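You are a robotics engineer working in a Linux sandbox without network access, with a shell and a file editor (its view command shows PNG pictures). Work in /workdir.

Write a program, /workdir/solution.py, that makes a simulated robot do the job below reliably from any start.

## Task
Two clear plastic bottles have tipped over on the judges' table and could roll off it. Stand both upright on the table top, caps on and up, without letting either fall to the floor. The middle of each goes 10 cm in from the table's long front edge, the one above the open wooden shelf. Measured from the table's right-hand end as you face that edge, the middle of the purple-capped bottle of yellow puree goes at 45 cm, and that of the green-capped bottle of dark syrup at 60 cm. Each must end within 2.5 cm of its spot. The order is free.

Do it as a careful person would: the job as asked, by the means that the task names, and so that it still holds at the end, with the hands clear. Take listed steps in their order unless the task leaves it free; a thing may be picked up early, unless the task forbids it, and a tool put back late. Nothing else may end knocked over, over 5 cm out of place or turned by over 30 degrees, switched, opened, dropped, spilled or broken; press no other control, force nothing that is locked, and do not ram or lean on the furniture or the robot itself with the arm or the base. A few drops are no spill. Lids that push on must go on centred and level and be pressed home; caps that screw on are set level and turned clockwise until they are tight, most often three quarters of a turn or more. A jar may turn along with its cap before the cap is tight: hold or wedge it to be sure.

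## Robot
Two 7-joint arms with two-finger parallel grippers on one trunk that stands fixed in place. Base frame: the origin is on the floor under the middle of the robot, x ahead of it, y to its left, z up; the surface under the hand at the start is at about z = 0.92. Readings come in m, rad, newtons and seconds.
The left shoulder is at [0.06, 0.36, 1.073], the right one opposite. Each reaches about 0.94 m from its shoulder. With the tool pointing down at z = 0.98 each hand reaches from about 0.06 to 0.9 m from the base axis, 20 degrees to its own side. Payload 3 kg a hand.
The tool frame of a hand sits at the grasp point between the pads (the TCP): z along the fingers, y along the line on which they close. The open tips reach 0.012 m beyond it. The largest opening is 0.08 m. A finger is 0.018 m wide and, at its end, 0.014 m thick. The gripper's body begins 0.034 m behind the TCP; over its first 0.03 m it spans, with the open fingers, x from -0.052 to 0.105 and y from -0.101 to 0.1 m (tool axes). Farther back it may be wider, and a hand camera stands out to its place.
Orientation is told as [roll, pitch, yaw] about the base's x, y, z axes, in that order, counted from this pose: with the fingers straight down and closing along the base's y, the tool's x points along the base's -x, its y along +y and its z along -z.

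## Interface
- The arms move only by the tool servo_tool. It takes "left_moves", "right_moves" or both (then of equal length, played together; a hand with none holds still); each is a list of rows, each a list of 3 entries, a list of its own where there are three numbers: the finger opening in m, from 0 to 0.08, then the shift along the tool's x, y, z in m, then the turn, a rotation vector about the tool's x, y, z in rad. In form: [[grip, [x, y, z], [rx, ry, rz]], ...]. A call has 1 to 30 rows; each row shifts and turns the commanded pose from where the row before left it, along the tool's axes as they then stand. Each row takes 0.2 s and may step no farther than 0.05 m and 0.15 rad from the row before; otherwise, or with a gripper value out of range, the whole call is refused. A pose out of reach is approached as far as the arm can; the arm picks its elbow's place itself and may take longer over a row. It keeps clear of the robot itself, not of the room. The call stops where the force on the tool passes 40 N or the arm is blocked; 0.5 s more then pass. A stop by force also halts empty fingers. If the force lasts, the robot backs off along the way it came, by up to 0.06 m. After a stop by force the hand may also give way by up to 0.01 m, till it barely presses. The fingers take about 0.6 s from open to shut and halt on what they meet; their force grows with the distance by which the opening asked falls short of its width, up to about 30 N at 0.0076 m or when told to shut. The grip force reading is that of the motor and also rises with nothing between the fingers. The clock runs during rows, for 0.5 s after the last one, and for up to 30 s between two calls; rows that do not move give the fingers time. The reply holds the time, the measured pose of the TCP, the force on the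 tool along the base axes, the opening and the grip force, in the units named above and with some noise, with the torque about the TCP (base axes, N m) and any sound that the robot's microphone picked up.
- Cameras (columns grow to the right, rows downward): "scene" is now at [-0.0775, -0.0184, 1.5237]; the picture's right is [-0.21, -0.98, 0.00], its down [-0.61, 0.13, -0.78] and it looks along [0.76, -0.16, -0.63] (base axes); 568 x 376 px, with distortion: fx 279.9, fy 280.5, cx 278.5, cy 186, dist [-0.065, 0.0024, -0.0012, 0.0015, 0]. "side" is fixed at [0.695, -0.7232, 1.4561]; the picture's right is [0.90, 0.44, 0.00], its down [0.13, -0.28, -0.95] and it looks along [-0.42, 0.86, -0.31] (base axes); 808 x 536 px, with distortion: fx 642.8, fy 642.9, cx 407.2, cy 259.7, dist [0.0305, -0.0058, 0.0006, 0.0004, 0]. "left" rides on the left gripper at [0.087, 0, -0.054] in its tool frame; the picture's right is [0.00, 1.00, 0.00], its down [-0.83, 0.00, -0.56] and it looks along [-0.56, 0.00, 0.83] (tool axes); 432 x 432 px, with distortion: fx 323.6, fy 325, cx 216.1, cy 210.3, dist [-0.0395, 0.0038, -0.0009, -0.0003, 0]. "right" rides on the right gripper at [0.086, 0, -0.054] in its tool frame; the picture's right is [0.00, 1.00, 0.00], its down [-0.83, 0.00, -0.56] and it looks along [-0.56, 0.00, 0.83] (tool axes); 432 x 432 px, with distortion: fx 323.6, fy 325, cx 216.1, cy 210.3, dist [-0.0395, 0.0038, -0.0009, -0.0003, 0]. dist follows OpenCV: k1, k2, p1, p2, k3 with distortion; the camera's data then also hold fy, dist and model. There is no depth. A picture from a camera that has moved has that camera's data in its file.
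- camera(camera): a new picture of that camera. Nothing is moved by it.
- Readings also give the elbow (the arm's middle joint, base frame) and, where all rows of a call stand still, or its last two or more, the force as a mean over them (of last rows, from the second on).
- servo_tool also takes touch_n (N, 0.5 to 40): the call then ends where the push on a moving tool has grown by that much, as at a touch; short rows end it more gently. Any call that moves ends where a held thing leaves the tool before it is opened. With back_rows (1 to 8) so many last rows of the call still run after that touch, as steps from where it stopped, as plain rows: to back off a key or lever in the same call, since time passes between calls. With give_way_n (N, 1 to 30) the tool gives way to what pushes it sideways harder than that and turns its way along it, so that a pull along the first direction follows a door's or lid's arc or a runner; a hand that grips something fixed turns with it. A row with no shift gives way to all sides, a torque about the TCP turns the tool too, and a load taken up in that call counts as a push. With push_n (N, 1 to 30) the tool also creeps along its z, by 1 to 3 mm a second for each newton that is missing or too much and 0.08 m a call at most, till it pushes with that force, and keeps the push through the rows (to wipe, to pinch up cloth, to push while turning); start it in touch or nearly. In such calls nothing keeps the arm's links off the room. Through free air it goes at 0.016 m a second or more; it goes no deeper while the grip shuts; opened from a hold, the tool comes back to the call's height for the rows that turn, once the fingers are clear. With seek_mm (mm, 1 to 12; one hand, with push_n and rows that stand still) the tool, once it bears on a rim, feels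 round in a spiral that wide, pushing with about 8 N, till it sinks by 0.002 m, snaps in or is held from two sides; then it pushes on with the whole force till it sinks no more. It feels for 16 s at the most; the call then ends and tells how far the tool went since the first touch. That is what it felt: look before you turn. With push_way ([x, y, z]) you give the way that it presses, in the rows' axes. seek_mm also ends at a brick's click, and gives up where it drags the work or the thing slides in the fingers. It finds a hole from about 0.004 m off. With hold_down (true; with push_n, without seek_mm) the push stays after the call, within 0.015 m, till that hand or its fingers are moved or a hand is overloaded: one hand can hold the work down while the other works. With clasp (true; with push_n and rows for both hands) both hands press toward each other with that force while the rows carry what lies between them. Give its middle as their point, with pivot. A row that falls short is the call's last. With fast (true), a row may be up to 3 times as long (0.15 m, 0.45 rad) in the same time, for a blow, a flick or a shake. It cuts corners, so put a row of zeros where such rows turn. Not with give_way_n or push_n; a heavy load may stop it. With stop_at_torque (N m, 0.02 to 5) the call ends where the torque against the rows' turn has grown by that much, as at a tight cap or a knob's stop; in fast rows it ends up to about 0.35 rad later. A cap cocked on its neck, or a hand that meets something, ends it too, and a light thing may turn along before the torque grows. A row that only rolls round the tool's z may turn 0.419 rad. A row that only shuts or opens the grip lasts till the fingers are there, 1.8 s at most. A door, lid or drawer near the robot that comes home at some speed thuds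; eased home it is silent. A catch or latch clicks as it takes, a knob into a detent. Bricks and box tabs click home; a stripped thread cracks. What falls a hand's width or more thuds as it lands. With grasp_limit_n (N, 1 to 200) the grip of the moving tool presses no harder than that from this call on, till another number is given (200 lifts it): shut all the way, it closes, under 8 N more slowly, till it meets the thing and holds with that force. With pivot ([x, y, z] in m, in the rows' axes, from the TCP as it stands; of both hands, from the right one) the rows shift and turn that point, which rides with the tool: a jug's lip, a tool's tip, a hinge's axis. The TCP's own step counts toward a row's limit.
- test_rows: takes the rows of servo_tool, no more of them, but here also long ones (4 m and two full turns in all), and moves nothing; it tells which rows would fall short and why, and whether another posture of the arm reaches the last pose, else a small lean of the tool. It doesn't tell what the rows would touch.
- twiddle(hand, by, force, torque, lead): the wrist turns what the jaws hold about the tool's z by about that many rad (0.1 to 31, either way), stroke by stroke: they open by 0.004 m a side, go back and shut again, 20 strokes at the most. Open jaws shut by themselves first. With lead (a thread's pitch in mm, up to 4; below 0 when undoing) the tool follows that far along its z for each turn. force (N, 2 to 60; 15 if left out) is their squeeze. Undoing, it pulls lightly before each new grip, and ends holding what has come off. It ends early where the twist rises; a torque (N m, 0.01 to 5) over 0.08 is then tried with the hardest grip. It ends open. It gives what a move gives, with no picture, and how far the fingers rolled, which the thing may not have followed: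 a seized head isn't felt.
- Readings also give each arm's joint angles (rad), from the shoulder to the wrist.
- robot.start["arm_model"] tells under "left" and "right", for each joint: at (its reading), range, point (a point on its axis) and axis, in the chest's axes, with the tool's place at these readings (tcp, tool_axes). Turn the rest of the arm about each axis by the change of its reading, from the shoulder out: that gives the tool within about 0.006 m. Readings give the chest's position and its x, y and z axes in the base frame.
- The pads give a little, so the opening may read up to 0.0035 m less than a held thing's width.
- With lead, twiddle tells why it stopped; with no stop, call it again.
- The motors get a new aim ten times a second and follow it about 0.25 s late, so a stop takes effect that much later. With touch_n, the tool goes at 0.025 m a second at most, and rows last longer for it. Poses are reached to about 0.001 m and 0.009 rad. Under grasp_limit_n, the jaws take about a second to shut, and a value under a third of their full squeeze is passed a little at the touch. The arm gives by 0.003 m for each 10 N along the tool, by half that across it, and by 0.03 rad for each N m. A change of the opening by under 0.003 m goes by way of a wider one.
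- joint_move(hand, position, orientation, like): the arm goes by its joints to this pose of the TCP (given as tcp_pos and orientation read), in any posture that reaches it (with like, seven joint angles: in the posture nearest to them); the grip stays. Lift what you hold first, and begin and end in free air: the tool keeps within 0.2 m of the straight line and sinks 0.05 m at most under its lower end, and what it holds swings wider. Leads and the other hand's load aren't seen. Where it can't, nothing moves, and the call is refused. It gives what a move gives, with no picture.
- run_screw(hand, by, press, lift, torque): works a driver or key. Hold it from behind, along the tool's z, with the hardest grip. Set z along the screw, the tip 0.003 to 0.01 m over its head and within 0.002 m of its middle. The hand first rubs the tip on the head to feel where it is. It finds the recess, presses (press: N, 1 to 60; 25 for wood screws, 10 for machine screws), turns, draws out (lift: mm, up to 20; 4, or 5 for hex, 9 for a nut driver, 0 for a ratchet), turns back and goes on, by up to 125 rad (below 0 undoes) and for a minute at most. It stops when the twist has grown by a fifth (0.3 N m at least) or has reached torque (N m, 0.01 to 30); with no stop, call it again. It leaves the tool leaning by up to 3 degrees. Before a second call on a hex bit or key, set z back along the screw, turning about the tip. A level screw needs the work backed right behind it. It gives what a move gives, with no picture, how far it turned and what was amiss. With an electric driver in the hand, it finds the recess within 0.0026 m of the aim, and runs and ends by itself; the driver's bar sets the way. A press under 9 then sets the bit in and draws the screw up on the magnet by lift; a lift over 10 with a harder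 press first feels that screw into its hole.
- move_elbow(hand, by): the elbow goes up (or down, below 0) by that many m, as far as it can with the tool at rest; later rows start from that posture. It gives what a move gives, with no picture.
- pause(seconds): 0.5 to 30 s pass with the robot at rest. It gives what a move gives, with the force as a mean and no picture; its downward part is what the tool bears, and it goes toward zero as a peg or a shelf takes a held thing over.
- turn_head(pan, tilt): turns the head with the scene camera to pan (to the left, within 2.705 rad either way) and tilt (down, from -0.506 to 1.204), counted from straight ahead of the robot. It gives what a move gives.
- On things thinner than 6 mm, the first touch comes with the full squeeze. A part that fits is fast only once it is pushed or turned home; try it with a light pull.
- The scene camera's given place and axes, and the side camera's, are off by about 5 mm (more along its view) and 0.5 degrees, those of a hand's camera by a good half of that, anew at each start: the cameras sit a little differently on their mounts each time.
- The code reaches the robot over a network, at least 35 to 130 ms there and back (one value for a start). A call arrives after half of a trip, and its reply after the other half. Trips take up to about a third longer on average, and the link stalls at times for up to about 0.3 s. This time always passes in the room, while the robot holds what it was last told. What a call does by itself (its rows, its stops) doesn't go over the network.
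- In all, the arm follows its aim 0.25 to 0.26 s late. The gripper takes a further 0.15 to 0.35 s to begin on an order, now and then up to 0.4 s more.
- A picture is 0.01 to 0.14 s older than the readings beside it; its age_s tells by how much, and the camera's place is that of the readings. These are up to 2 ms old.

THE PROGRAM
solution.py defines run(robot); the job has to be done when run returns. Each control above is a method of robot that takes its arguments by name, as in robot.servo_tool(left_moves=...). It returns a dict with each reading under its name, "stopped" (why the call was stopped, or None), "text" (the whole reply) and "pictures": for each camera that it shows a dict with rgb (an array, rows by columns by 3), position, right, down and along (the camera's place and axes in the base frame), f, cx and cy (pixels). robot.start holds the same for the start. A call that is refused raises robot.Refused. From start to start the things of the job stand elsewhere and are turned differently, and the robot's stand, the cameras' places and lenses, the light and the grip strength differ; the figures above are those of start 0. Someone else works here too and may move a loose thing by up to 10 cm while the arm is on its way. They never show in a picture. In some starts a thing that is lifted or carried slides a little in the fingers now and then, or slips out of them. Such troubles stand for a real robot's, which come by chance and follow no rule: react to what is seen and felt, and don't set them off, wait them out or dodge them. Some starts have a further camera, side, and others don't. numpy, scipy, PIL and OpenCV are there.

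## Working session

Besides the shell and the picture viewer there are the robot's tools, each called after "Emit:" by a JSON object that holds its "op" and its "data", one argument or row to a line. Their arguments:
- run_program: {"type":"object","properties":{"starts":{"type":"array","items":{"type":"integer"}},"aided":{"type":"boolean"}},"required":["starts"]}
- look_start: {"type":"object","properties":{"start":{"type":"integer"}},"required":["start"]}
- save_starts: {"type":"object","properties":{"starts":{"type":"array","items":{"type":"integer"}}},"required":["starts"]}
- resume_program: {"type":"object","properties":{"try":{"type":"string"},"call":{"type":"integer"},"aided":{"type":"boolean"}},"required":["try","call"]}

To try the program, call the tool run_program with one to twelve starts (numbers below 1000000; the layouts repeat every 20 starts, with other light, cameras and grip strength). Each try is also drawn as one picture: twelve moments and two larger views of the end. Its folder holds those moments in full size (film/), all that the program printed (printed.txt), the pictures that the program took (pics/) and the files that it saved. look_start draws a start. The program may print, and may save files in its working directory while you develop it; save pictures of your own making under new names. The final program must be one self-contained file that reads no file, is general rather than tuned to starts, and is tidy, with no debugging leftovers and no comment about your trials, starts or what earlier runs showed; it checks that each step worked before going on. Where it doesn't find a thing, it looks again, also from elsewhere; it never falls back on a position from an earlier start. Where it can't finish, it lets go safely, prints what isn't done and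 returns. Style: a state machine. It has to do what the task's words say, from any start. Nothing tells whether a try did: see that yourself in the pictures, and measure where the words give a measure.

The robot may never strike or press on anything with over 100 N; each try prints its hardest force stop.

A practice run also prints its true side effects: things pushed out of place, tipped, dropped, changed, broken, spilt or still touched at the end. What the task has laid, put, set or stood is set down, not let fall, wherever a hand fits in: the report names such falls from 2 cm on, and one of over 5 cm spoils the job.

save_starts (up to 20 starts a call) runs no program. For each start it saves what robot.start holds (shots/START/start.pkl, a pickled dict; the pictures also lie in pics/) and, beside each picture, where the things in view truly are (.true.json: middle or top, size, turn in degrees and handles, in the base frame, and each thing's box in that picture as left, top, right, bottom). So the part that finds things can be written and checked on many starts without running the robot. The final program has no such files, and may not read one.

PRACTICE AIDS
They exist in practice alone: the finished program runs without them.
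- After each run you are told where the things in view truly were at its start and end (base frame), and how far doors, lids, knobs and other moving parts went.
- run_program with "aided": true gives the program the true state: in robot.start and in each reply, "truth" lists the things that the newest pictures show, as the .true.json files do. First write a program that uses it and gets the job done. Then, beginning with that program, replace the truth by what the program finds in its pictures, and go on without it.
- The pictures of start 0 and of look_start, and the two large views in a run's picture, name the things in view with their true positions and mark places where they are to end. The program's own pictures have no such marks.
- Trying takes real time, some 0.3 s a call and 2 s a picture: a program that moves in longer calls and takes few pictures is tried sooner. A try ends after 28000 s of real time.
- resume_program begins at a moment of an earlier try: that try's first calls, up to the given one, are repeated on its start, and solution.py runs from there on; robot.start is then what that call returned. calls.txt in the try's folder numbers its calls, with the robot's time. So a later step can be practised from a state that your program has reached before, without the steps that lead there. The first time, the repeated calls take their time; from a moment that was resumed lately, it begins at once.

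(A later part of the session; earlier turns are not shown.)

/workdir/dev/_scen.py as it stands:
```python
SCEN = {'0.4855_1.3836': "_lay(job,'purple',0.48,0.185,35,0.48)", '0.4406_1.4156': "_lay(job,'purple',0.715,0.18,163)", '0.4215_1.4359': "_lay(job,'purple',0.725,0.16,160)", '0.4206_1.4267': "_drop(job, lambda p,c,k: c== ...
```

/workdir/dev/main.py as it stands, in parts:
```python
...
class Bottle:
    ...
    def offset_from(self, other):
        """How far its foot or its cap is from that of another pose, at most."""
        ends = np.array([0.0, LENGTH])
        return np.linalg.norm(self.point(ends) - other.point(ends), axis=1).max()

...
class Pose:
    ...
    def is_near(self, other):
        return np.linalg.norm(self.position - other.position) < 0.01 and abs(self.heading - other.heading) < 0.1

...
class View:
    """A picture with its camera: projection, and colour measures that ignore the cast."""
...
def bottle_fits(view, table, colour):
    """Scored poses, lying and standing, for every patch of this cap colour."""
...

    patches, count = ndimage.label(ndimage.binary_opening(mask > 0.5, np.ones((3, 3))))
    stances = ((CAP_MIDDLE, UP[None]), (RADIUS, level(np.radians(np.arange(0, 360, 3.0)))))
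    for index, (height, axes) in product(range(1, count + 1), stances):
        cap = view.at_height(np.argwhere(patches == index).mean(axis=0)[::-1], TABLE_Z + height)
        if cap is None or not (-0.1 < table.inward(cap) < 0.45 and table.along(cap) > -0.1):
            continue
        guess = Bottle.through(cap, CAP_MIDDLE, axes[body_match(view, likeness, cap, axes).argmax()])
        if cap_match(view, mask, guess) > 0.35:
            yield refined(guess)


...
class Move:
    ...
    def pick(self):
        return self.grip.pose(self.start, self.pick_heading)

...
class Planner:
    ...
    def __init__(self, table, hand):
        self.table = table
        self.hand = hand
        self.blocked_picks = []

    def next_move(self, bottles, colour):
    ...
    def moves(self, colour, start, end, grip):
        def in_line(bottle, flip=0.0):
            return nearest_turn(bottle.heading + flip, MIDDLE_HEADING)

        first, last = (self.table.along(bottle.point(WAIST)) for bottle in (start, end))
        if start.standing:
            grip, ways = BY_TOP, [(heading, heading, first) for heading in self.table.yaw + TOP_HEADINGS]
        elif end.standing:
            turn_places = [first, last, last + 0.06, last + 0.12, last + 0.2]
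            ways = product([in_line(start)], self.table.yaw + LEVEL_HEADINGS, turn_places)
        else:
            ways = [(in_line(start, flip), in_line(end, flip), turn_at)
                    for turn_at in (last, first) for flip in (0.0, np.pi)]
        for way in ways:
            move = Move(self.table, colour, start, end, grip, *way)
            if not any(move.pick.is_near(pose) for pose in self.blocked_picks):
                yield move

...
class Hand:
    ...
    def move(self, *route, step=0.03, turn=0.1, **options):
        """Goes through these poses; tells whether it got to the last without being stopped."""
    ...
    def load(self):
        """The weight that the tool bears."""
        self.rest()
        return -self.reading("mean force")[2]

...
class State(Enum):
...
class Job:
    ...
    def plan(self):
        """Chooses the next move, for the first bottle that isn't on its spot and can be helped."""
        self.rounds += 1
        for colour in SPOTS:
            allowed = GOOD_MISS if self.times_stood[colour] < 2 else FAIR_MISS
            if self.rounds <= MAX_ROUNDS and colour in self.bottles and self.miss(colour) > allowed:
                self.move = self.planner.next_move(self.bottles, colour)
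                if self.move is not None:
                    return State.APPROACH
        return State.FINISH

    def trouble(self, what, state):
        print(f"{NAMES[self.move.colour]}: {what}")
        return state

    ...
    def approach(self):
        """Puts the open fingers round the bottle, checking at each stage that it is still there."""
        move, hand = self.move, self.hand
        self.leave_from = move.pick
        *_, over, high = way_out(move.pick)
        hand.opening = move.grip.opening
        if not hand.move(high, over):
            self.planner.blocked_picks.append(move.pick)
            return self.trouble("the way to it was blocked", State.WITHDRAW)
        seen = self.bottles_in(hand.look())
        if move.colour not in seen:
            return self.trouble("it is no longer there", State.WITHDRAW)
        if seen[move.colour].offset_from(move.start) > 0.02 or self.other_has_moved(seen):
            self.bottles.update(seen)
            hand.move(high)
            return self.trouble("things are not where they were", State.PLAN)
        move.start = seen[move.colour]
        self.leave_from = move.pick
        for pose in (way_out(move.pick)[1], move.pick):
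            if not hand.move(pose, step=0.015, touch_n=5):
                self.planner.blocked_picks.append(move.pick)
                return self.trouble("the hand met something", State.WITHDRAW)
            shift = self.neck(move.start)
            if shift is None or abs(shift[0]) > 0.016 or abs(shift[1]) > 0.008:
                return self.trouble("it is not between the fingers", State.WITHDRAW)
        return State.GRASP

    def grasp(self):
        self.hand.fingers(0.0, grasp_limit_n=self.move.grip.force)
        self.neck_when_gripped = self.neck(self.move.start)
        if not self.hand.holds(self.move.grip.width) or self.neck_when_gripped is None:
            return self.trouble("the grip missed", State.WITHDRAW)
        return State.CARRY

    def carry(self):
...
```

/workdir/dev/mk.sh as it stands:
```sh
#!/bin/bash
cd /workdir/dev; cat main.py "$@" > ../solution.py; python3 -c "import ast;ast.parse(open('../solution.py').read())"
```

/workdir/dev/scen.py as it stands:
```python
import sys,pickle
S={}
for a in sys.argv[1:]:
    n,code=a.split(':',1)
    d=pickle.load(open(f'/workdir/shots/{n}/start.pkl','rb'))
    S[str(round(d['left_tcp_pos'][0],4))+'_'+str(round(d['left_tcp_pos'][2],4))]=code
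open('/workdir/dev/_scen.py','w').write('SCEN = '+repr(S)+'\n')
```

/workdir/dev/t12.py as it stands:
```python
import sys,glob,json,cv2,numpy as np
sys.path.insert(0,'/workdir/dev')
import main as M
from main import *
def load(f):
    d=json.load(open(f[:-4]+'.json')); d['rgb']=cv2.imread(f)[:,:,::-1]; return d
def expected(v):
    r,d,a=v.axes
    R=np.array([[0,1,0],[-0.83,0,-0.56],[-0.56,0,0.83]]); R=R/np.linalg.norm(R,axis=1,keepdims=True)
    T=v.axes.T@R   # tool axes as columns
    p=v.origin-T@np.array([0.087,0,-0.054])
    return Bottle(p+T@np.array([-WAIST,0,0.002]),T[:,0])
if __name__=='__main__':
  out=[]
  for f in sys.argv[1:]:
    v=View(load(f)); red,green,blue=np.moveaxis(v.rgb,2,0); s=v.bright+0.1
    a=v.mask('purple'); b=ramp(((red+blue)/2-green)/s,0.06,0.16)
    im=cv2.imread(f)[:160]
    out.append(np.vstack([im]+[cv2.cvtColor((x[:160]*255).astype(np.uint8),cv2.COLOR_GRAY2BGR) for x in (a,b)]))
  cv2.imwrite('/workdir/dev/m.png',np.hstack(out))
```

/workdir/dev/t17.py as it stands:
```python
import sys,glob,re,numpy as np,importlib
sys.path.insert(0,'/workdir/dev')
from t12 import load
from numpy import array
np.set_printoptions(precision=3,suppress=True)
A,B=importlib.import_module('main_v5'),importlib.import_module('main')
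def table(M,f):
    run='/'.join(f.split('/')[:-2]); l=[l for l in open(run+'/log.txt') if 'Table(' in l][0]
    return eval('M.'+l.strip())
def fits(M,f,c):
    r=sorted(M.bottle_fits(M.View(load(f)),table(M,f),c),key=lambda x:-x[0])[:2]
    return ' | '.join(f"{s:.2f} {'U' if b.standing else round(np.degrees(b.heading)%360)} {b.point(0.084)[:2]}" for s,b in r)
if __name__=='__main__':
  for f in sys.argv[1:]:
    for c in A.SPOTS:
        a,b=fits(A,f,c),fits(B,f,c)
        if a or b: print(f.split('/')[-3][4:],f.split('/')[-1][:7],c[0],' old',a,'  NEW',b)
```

```bash
cd /workdir/dev; sed -i 's/if cap_match(view, mask, guess) > 0.35:/if cap_match(view, mask, guess) > 0.15:/' main.py; p=../runs/017_start11/pics; time python3 t17.py $p/061_left.png $p/068_left.png ../runs/017_start14/pics/061_left.png $(ls ../runs/017_start16/pics/*left.png | sed -n '18,20p') $(ls ../runs/015_start104/pics/*left.png | sed -n '2,3p;13,14p') $(ls ../runs/015_start104/pics/*scene.png | sed -n '2,3p;6p')
```

```text
start11 061_lef p  old 0.62 35 [ 0.488 -0.114]   NEW 0.75 35 [ 0.487 -0.115] | 0.39 19 [ 0.435 -0.149]
start11 061_lef g  old 0.80 187 [0.485 0.2  ] | 0.27 U [0.357 0.139]   NEW 0.80 187 [0.485 0.2  ] | 0.34 18 [0.433 0.189]
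start11 068_lef p  old    NEW 0.74 35 [ 0.487 -0.118] | 0.53 28 [ 0.443 -0.15 ]
start14 061_lef p  old 0.60 264 [ 0.427 -0.168]   NEW 0.85 264 [ 0.429 -0.158] | 0.56 261 [ 0.435 -0.105]
start16 090_lef g  old    NEW 0.49 185 [0.378 0.016] | 0.38 204 [0.376 0.045]
start16 098_lef g  old 0.67 250 [ 0.368 -0.033] | 0.36 234 [0.394 0.03 ]   NEW 0.79 249 [ 0.37  -0.032] | 0.41 234 [0.394 0.03 ]
start16 107_lef p  old 0.74 U [ 0.355 -0.25 ] | 0.51 318 [ 0.39  -0.283]   NEW 0.74 U [ 0.355 -0.25 ] | 0.51 318 [ 0.389 -0.282]
start16 107_lef g  old 0.67 249 [ 0.37  -0.029] | 0.42 240 [0.394 0.035]   NEW 0.67 249 [ 0.37  -0.029] | 0.42 240 [0.394 0.035]
start104 012_lef p  old 0.77 181 [ 0.42  -0.002]   NEW 0.77 181 [ 0.42  -0.002] | 0.17 U [ 0.3   -0.013]
start104 012_lef g  old 0.80 187 [0.446 0.144] | 0.26 U [0.315 0.083]   NEW 0.80 187 [0.446 0.144] | 0.40 13 [0.392 0.127]
start104 019_lef p  old 0.83 180 [ 0.42  -0.001]   NEW 0.83 180 [ 0.42  -0.001] | 0.83 180 [ 0.42  -0.001]
start104 019_lef g  old    NEW 0.24 144 [0.503 0.069]
start104 072_lef p  old 0.76 U [ 0.361 -0.211] | 0.51 314 [ 0.379 -0.227]   NEW 0.76 U [ 0.361 -0.211] | 0.53 313 [ 0.397 -0.246]
start104 072_lef g  old 0.81 187 [0.446 0.144] | 0.40 13 [0.396 0.129]   NEW 0.81 187 [0.446 0.144] | 0.45 13 [0.394 0.128]
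start104 079_lef g  old 0.77 186 [0.445 0.144]   NEW 0.77 186 [0.445 0.144] | 0.33 356 [0.386 0.145]
start104 035_sce p  old 0.53 187 [ 0.38 -0.14] | 0.26 U [ 0.208 -0.121]   NEW 0.53 187 [ 0.38 -0.14] | 0.26 U [ 0.208 -0.121]
start104 035_sce g  old 0.65 183 [0.451 0.14 ] | 0.43 U [0.268 0.098]   NEW 0.65 183 [0.451 0.14 ] | 0.43 U [0.268 0.098]
start104 041_sce p  old 0.63 U [ 0.405 -0.156] | 0.52 342 [ 0.488 -0.18 ]   NEW 0.63 U [ 0.405 -0.156] | 0.53 343 [ 0.491 -0.18 ]
start104 041_sce g  old 0.62 183 [0.451 0.139] | 0.43 U [0.268 0.097]   NEW 0.62 183 [0.451 0.139] | 0.43 U [0.268 0.097]
start104 101_sce p  old 0.65 U [ 0.363 -0.208] | 0.54 336 [ 0.433 -0.238]   NEW 0.65 U [ 0.363 -0.208] | 0.55 338 [ 0.436 -0.241]
start104 101_sce g  old 0.57 U [0.409 0.063] | 0.48 5 [0.495 0.078]   NEW 0.57 U [0.409 0.063] | 0.57 U [0.409 0.063]
real	0m48.440s
user	0m47.265s
sys	0m1.200s
```

```bash
cd /workdir/dev; cat > t18.py <<'EOF'
from t17 import *
import json,time,collections
from multiprocessing import Pool
def one(f):
    d=load(f); kind='scene' if 'scene' in f else 'home' if d['position'][2]>1.3 else 'over' if d['position'][2]>1.115 and d['along'][2]<-0.8 else None
    if kind is None or '000_' in f: return []
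    v=B.View(d); tb=table(B,f); out=[]
    for c in B.SPOTS:
        t=time.process_time(); r=sorted(B.bottle_fits(v,tb,c),key=lambda x:-x[0]); t=time.process_time()-t
        if not r: continue
        wrong=[s for s,b in r if b.offset_from(r[0][1])>0.03]
        out.append((kind,c,r[0][0],max(wrong,default=0),t,f))
    return out
if __name__=='__main__':
    fs=[f for r in sys.argv[1:] for f in sorted(glob.glob(f'/workdir/runs/{r}/pics/*_left.png'))]
    with Pool(2) as p: R=sum(p.map(one,fs),[])
    G=collections.defaultdict(list)
    for k,c,a,b,t,f in R: G[k,c].append((a,b,t,f[14:]))
    for k,g in G.items():
        a=np.array([x[:3] for x in g]); print(k,len(g),'best sorted low',np.sort(a[:,0])[:8].round(2),'wrong max',np.sort(a[:,1])[-4:].round(2),'cpu max %.1f'%a[:,2].max())
        print('    ',[(round(x[0],2),x[3]) for x in g if 0.5<x[0]<0.7][:6])
EOF
time python3 t18.py '015_*' '017_start1[2346]' '014_*'
```

```text
('home', 'purple') 83 best sorted low [0.26 0.26 0.71 0.72 0.73 0.73 0.73 0.74] wrong max [0.54 0.54 0.54 0.54] cpu max 1.9
     []
('home', 'green') 84 best sorted low [0.67 0.68 0.68 0.68 0.7  0.71 0.72 0.73] wrong max [0.51 0.51 0.52 0.53] cpu max 2.2
     [(np.float64(0.67), '017_start16/pics/107_left.png'), (np.float64(0.68), '014_start3/pics/058_left.png'), (np.float64(0.68), '014_start3/pics/117_left.png'), (np.float64(0.68), '014_start3/pics/144_left.png')]
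('over', 'purple') 35 best sorted low [0.7  0.79 0.79 0.8  0.81 0.81 0.81 0.82] wrong max [0.42 0.46 0.47 0.56] cpu max 5.1
     []
('over', 'green') 49 best sorted low [0.18 0.22 0.23 0.23 0.23 0.23 0.23 0.23] wrong max [0.31 0.32 0.33 0.37] cpu max 3.7
     []
real	2m55.312s
user	5m25.992s
sys	0m8.257s
```

```bash
cd /workdir/dev; python3 - <<'EOF'
s=open('main.py').read()
def rep(a,b):
    global s
    assert s.count(a)==1,(s.count(a),a)
    s=s.replace(a,b)
rep('''        self.blocked_picks = []
''','''        self.tried_picks = []  # since the last good grip; none is tried more than twice
''')
rep('''            if not any(move.pick.is_near(pose) for pose in self.blocked_picks):
''','''            if sum(move.pick.is_near(pose) for pose in self.tried_picks) < 2:
''')
rep('''                if self.move is not None:
                    return State.APPROACH
''','''                if self.move is not None:
                    self.planner.tried_picks.append(self.move.pick)
                    return State.APPROACH
''')
rep('''        if not hand.move(high, over):
            self.planner.blocked_picks.append(move.pick)
''','''        if not hand.move(high, over):
''')
rep('''                self.planner.blocked_picks.append(move.pick)
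''','')
rep('''            return self.trouble("the grip missed", State.WITHDRAW)
''','''            return self.trouble("the grip missed", State.WITHDRAW)
        self.planner.tried_picks.clear()
''')
open('main.py','w').write(s)
EOF
python3 scen.py "11:_lay(job,'purple',0.48,0.185,35,0.48)" "15:_lay(job,'purple',0.50,0.20,50,0.50)" "17:_lay(job,'purple',0.40,0.18,-35,0.45)" "18:_lay(job,'green',0.80,0.12,95,0.85)"; ./mk.sh trace.py harness.py _scen.py
```

```text
(no output)
```

Emit:
{"op": "run_program", "data": {
  "starts": [11,15,17,18],
  "aided": true
}}

```text
start 11: the program ran to its end; ended at 313 s after 178 calls; force stops 0; side effects: none; picture: runs/018_start11/film.png
truly, at the start (base frame, m): puree bottle middle [0.467, 0.053, 0.949], turned -90.0 degrees; table front edge top [0.435, 0.38, 0.92], turned -90.0 degrees; syrup bottle middle [0.491, 0.197, 0.949], turned -85.0 degrees; wide-knob glass cloche middle [0.691, 0.334, 1.126], turned -90.0 degrees; diffuser cover middle [0.667, 0.309, 1.055], turned -90.0 degrees; diffuser cover middle [0.665, 0.139, 1.055], turned -90.0 degrees; mist diffuser middle [0.667, 0.309, 1.034], turned -90.0 degrees; mist diffuser middle [0.665, 0.139, 1.034], turned -90.0 degrees; aroma glass middle [0.664, 0.391, 1.044], turned -90.0 degrees; second mist switch middle [0.587, 0.13, 0.97], turned to 50.0 degrees (shut 0.0, open 50.0); first mist switch middle [0.587, 0.33, 0.97], turned to 50.0 degrees (shut 0.0, open 50.0); lid middle [0.412, 0.19, 0.949], turned -85.0 degrees; aroma glass middle [0.749, 0.31, 1.044], turned -90.0 degrees; aroma glass middle [0.713, 0.393, 1.044], turned -90.0 degrees
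truly, at the end (base frame, m): puree bottle middle [0.405, -0.147, 1.004], turned -82.0 degrees; table front edge top [0.435, 0.38, 0.92], turned -90.0 degrees; syrup bottle middle [0.406, 0.002, 1.004], turned -31.0 degrees; lid middle [0.406, 0.002, 1.083], turned -31.0 degrees; lid middle [0.405, -0.147, 1.083], turned -82.0 degrees
truly, parts that move: second mist switch turns from 0 (shut) to 50 (open) degrees: 50 at the start, 50 to 50 on the way, 50 at the end; first mist switch turns from 0 (shut) to 50 (open) degrees: 50 at the start, 50 to 50 on the way, 50 at the end
scenario 0.4855_1.3836 _lay(job,'purple',0.48,0.185,35,0.48)
Done: the puree bottle stands 7 mm from its spot.
Done: the syrup bottle stands 6 mm from its spot.

start 15: the program ran to its end; ended at 180 s after 99 calls; force stops 0; side effects: none; picture: runs/018_start15/film.png
truly, at the start (base frame, m): puree bottle middle [0.417, 0.054, 0.949], turned -90.0 degrees; table front edge top [0.385, 0.38, 0.92], turned -90.0 degrees; syrup bottle middle [0.441, 0.196, 0.949], turned -85.0 degrees; wide-knob glass cloche middle [0.641, 0.334, 1.126], turned -90.0 degrees; diffuser cover middle [0.617, 0.309, 1.055], turned -90.0 degrees; diffuser cover middle [0.615, 0.139, 1.055], turned -90.0 degrees; aroma glass middle [0.614, 0.391, 1.044], turned -90.0 degrees; mist diffuser middle [0.617, 0.309, 1.034], turned -90.0 degrees; round-knob glass cloche middle [0.668, -0.196, 1.05], turned -90.0 degrees; mist diffuser middle [0.615, 0.139, 1.034], turned -90.0 degrees; aroma glass middle [0.663, 0.393, 1.044], turned -90.0 degrees; first mist switch middle [0.537, 0.33, 0.97], turned to 50.0 degrees (shut 0.0, open 50.0); aroma glass middle [0.699, 0.31, 1.044],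 turned -90.0 degrees; aroma glass middle [0.699, 0.359, 1.044], turned -90.0 degrees; second mist switch middle [0.537, 0.13, 0.97], turned to 50.0 degrees (shut 0.0, open 50.0); lid middle [0.362, 0.19, 0.949], turned -85.0 degrees
truly, at the end (base frame, m): puree bottle middle [0.457, -0.098, 0.949], turned 140.0 degrees; table front edge top [0.385, 0.38, 0.92], turned -90.0 degrees; syrup bottle middle [0.356, -0.005, 1.004], turned -23.0 degrees; lid middle [0.356, -0.005, 1.083], turned -23.0 degrees
truly, parts that move: first mist switch turns from 0 (shut) to 50 (open) degrees: 50 at the start, 50 to 50 on the way, 50 at the end; second mist switch turns from 0 (shut) to 50 (open) degrees: 50 at the start, 50 to 50 on the way, 50 at the end
scenario 0.4727_1.3507 _lay(job,'purple',0.50,0.20,50,0.50)
Not done: the puree bottle is still lying.
Done: the syrup bottle stands 1 mm from its spot.

start 17: the program ran to its end; ended at 340 s after 191 calls; force stops 0; side effects: none; picture: runs/018_start17/film.png
truly, at the start (base frame, m): puree bottle middle [0.417, 0.003, 0.949], turned -90.0 degrees; table front edge top [0.385, 0.33, 0.92], turned -90.0 degrees; syrup bottle middle [0.441, 0.146, 0.949], turned -85.0 degrees; wide-knob glass cloche middle [0.641, 0.284, 1.126], turned -90.0 degrees; diffuser cover middle [0.615, 0.089, 1.055], turned -90.0 degrees; diffuser cover middle [0.617, 0.259, 1.055], turned -90.0 degrees; round-knob glass cloche middle [0.668, -0.246, 1.05], turned -90.0 degrees; mist diffuser middle [0.615, 0.089, 1.034], turned -90.0 degrees; mist diffuser middle [0.617, 0.259, 1.034], turned -90.0 degrees; second mist switch middle [0.537, 0.08, 0.97], turned to 50.0 degrees (shut 0.0, open 50.0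); aroma glass middle [0.614, 0.341, 1.044], turned -90.0 degrees; aroma glass middle [0.699, 0.26, 1.044], turned -90.0 degrees; first mist switch middle [0.537, 0.28, 0.97], turned to 50.0 degrees (shut 0.0, open 50.0); lid middle [0.362, 0.139, 0.949], turned -85.0 degrees
truly, at the end (base frame, m): puree bottle middle [0.353, -0.2, 1.004], turned -91.0 degrees; table front edge top [0.385, 0.33, 0.92], turned -90.0 degrees; syrup bottle middle [0.351, -0.05, 1.004], turned -31.0 degrees; lid middle [0.351, -0.05, 1.083], turned -31.0 degrees; lid middle [0.353, -0.2, 1.083], turned -91.0 degrees
truly, parts that move: second mist switch turns from 0 (shut) to 50 (open) degrees: 50 at the start, 50 to 50 on the way, 50 at the end; first mist switch turns from 0 (shut) to 50 (open) degrees: 50 at the start, 50 to 50 on the way, 50 at the end
scenario 0.4653_1.3853 _lay(job,'purple',0.40,0.18,-35,0.45)
puree bottle: it is no longer there
Done: the puree bottle stands 4 mm from its spot.
Done: the syrup bottle stands 5 mm from its spot.

start 18: the program ran to its end; ended at 244 s after 148 calls; force stops 0; side effects: none; picture: runs/018_start18/film.png
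truly, at the start (base frame, m): puree bottle middle [0.467, 0.004, 0.949], turned -90.0 degrees; table front edge top [0.435, 0.33, 0.92], turned -90.0 degrees; syrup bottle middle [0.491, 0.146, 0.949], turned -85.0 degrees; wide-knob glass cloche middle [0.691, 0.284, 1.126], turned -90.0 degrees; diffuser cover middle [0.667, 0.259, 1.055], turned -90.0 degrees; diffuser cover middle [0.665, 0.089, 1.055], turned -90.0 degrees
truly, at the end (base frame, m): puree bottle middle [0.406, -0.198, 1.004], turned -91.0 degrees; table front edge top [0.435, 0.33, 0.92], turned -90.0 degrees; syrup bottle middle [0.406, -0.049, 1.004], turned -27.0 degrees; lid middle [0.406, -0.049, 1.083], turned -27.0 degrees; lid middle [0.406, -0.198, 1.083], turned -91.0 degrees; black photo camera middle [0.534, -0.518, 0.976], turned -165.0 degrees
truly, parts that move: second mist switch turns from 0 (shut) to 50 (open) degrees: 50 at the start, 50 to 50 on the way, 50 at the end; first mist switch turns from 0 (shut) to 50 (open) degrees: 50 at the start, 50 to 50 on the way, 50 at the end
scenario 0.4337_1.4285 _lay(job,'green',0.80,0.12,95,0.85)
Done: the puree bottle stands 5 mm from its spot.
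Done: the syrup bottle stands 2 mm from its spot.
```

```bash
cd /workdir; for s in 11 15 17 18; do echo "== $s"; grep -E "^    (purple|green) end|^    \{|===|stop |unreach" runs/018_start$s/log.txt | grep -v "force on the tool changed" | sed -e 's/np.float64//g; s/array//g; s/Bottle//g; s/  */ /g' | cut -c1-130; done; grep -B4 "approach -> WITHDRAW" runs/018_start17/log.txt | cut -c1-130
```

```text
== 11
 {'purple': (([0.459, 0.054, 0.949]), (-179.4)), 'green': (([0.486, 0.196, 0.949]), (-176.2))}
=== laid purple 0.48 0.185 35
 {'purple': (([ 0.486, -0.11 , 0.949]), (35.5)), 'green': (([0.485, 0.199, 0.949]), (-172.9))}
 purple end (foot=([ 0.501, -0.047, 0.949]), axis=([-1. , -0.004, 0. ])) [216. 0.] 0.55 0.075 gap 0.116
 {'purple': (([ 0.402, -0.041, 0.949]), (-179.6)), 'green': (([0.486, 0.196, 0.949]), (-176.1))}
 purple end (foot=([ 0.406, -0.147, 0.92 ]), axis=([0., 0., 1.])) [180. 254.] 0.45 0.075 gap 0.032
 {'purple': (([ 0.399, -0.146, 1.004]), 'up'), 'green': (([0.486, 0.196, 0.949]), (-176.0))}
 green end (foot=([0.406, 0.003, 0.92 ]), axis=([0., 0., 1.])) [184. 254.] 0.66 0.075 gap 0.072
 {'purple': (([ 0.399, -0.146, 1.004]), 'up'), 'green': (([0.399, 0.002, 1.004]), 'up')}
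== 15
 {'purple': (([0.413, 0.052, 0.949]), (-179.3)), 'green': (([0.44 , 0.198, 0.949]), (-172.5))}
=== laid purple 0.5 0.2 50
 {'purple': (([ 0.456, -0.098, 0.949]), (51.2)), 'green': (([0.44 , 0.198, 0.949]), (-172.5))}
 green end (foot=([ 0.355, -0.004, 0.92 ]), axis=([0., 0., 1.])) [188. 262.] 0.72 0.075 gap 0.054
 {'purple': (([ 0.455, -0.098, 0.949]), (51.0)), 'green': (([ 0.355, -0.005, 1.004]), 'up')}
== 17
 {'purple': (([0.413, 0.002, 0.949]), (-179.7)), 'green': (([0.439, 0.147, 0.949]), (-173.3))}
=== laid purple 0.4 0.18 -35
 {'purple': (([ 0.436, -0.256, 0.949]), (-35.1)), 'green': (([0.439, 0.147, 0.949]), (-173.3))}
 purple end (foot=([ 0.301, -0.208, 0.949]), axis=([ 0.818, -0.575, 0. ])) [145. 145.] 0.4 0.022 gap 0.230
 {'purple': (([ 0.435, -0.255, 0.949]), (-35.1)), 'green': (([0.439, 0.147, 0.949]), (-173.2))}
 purple end (foot=([ 0.448, -0.249, 0.949]), axis=([-1. , -0.002, 0. ])) [145. 0.] 0.4 0.075 gap 0.258
 {'purple': (([ 0.354, -0.25 , 0.949]), (-179.6)), 'green': (([0.439, 0.147, 0.949]), (-173.3))}
 purple end (foot=([ 0.353, -0.199, 0.92 ]), axis=([0., 0., 1.])) [180. 254.] 0.45 0.075 gap 0.033
 {'purple': (([ 0.349, -0.201, 1.004]), 'up'), 'green': (([0.439, 0.147, 0.949]), (-173.3))}
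 green end (foot=([ 0.352, -0.049, 0.92 ]), axis=([0., 0., 1.])) [187. 254.] 0.66 0.075 gap 0.074
 {'purple': (([ 0.349, -0.201, 1.004]), 'up'), 'green': (([ 0.348, -0.051, 1.004]), 'up')}
== 18
 {'purple': (([0.465, 0.006, 0.949]), (-179.5)), 'green': (([0.492, 0.147, 0.949]), (-176.1))}
=== laid green 0.8 0.12 95
 {'purple': (([0.465, 0.006, 0.949]), (-179.4)), 'green': (([0.426, 0.164, 0.949]), (94.8))}
 purple end (foot=([ 0.408, -0.198, 0.92 ]), axis=([0., 0., 1.])) [181. 254.] 0.51 0.075 gap 0.007
 {'purple': (([ 0.405, -0.194, 1.004]), 'up'), 'green': (([0.426, 0.165, 0.949]), (95.1))}
 green end (foot=([ 0.407, -0.048, 0.92 ]), axis=([0., 0., 1.])) [ 95. 254.] 0.8 0.075 gap 0.094
 {'purple': (([ 0.405, -0.194, 1.004]), 'up'), 'green': (([ 0.406, -0.047, 1.004]), 'up')}
101.5 plan -> APPROACH cpu 10.2 [ 0.252 -0.029  1.33 ] [180.  -0.] op 0.0801 elbow [0.015 0.357 1.397] q [ 0.65 -0.35  0.35  1.75 
    purple end Bottle(foot=array([ 0.301, -0.208,  0.949]), axis=array([ 0.818, -0.575,  0.   ])) [145. 145.] 0.4 0.022 gap 0.230
      fits purple []
      fits green []
116.2 approach -> WITHDRAW cpu 0.3 [ 0.351 -0.196  1.07 ] [145.   0.] op 0.0801 elbow [0.156 0.232 1.358] q [ 0.7   0.26  0.43  1.
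```

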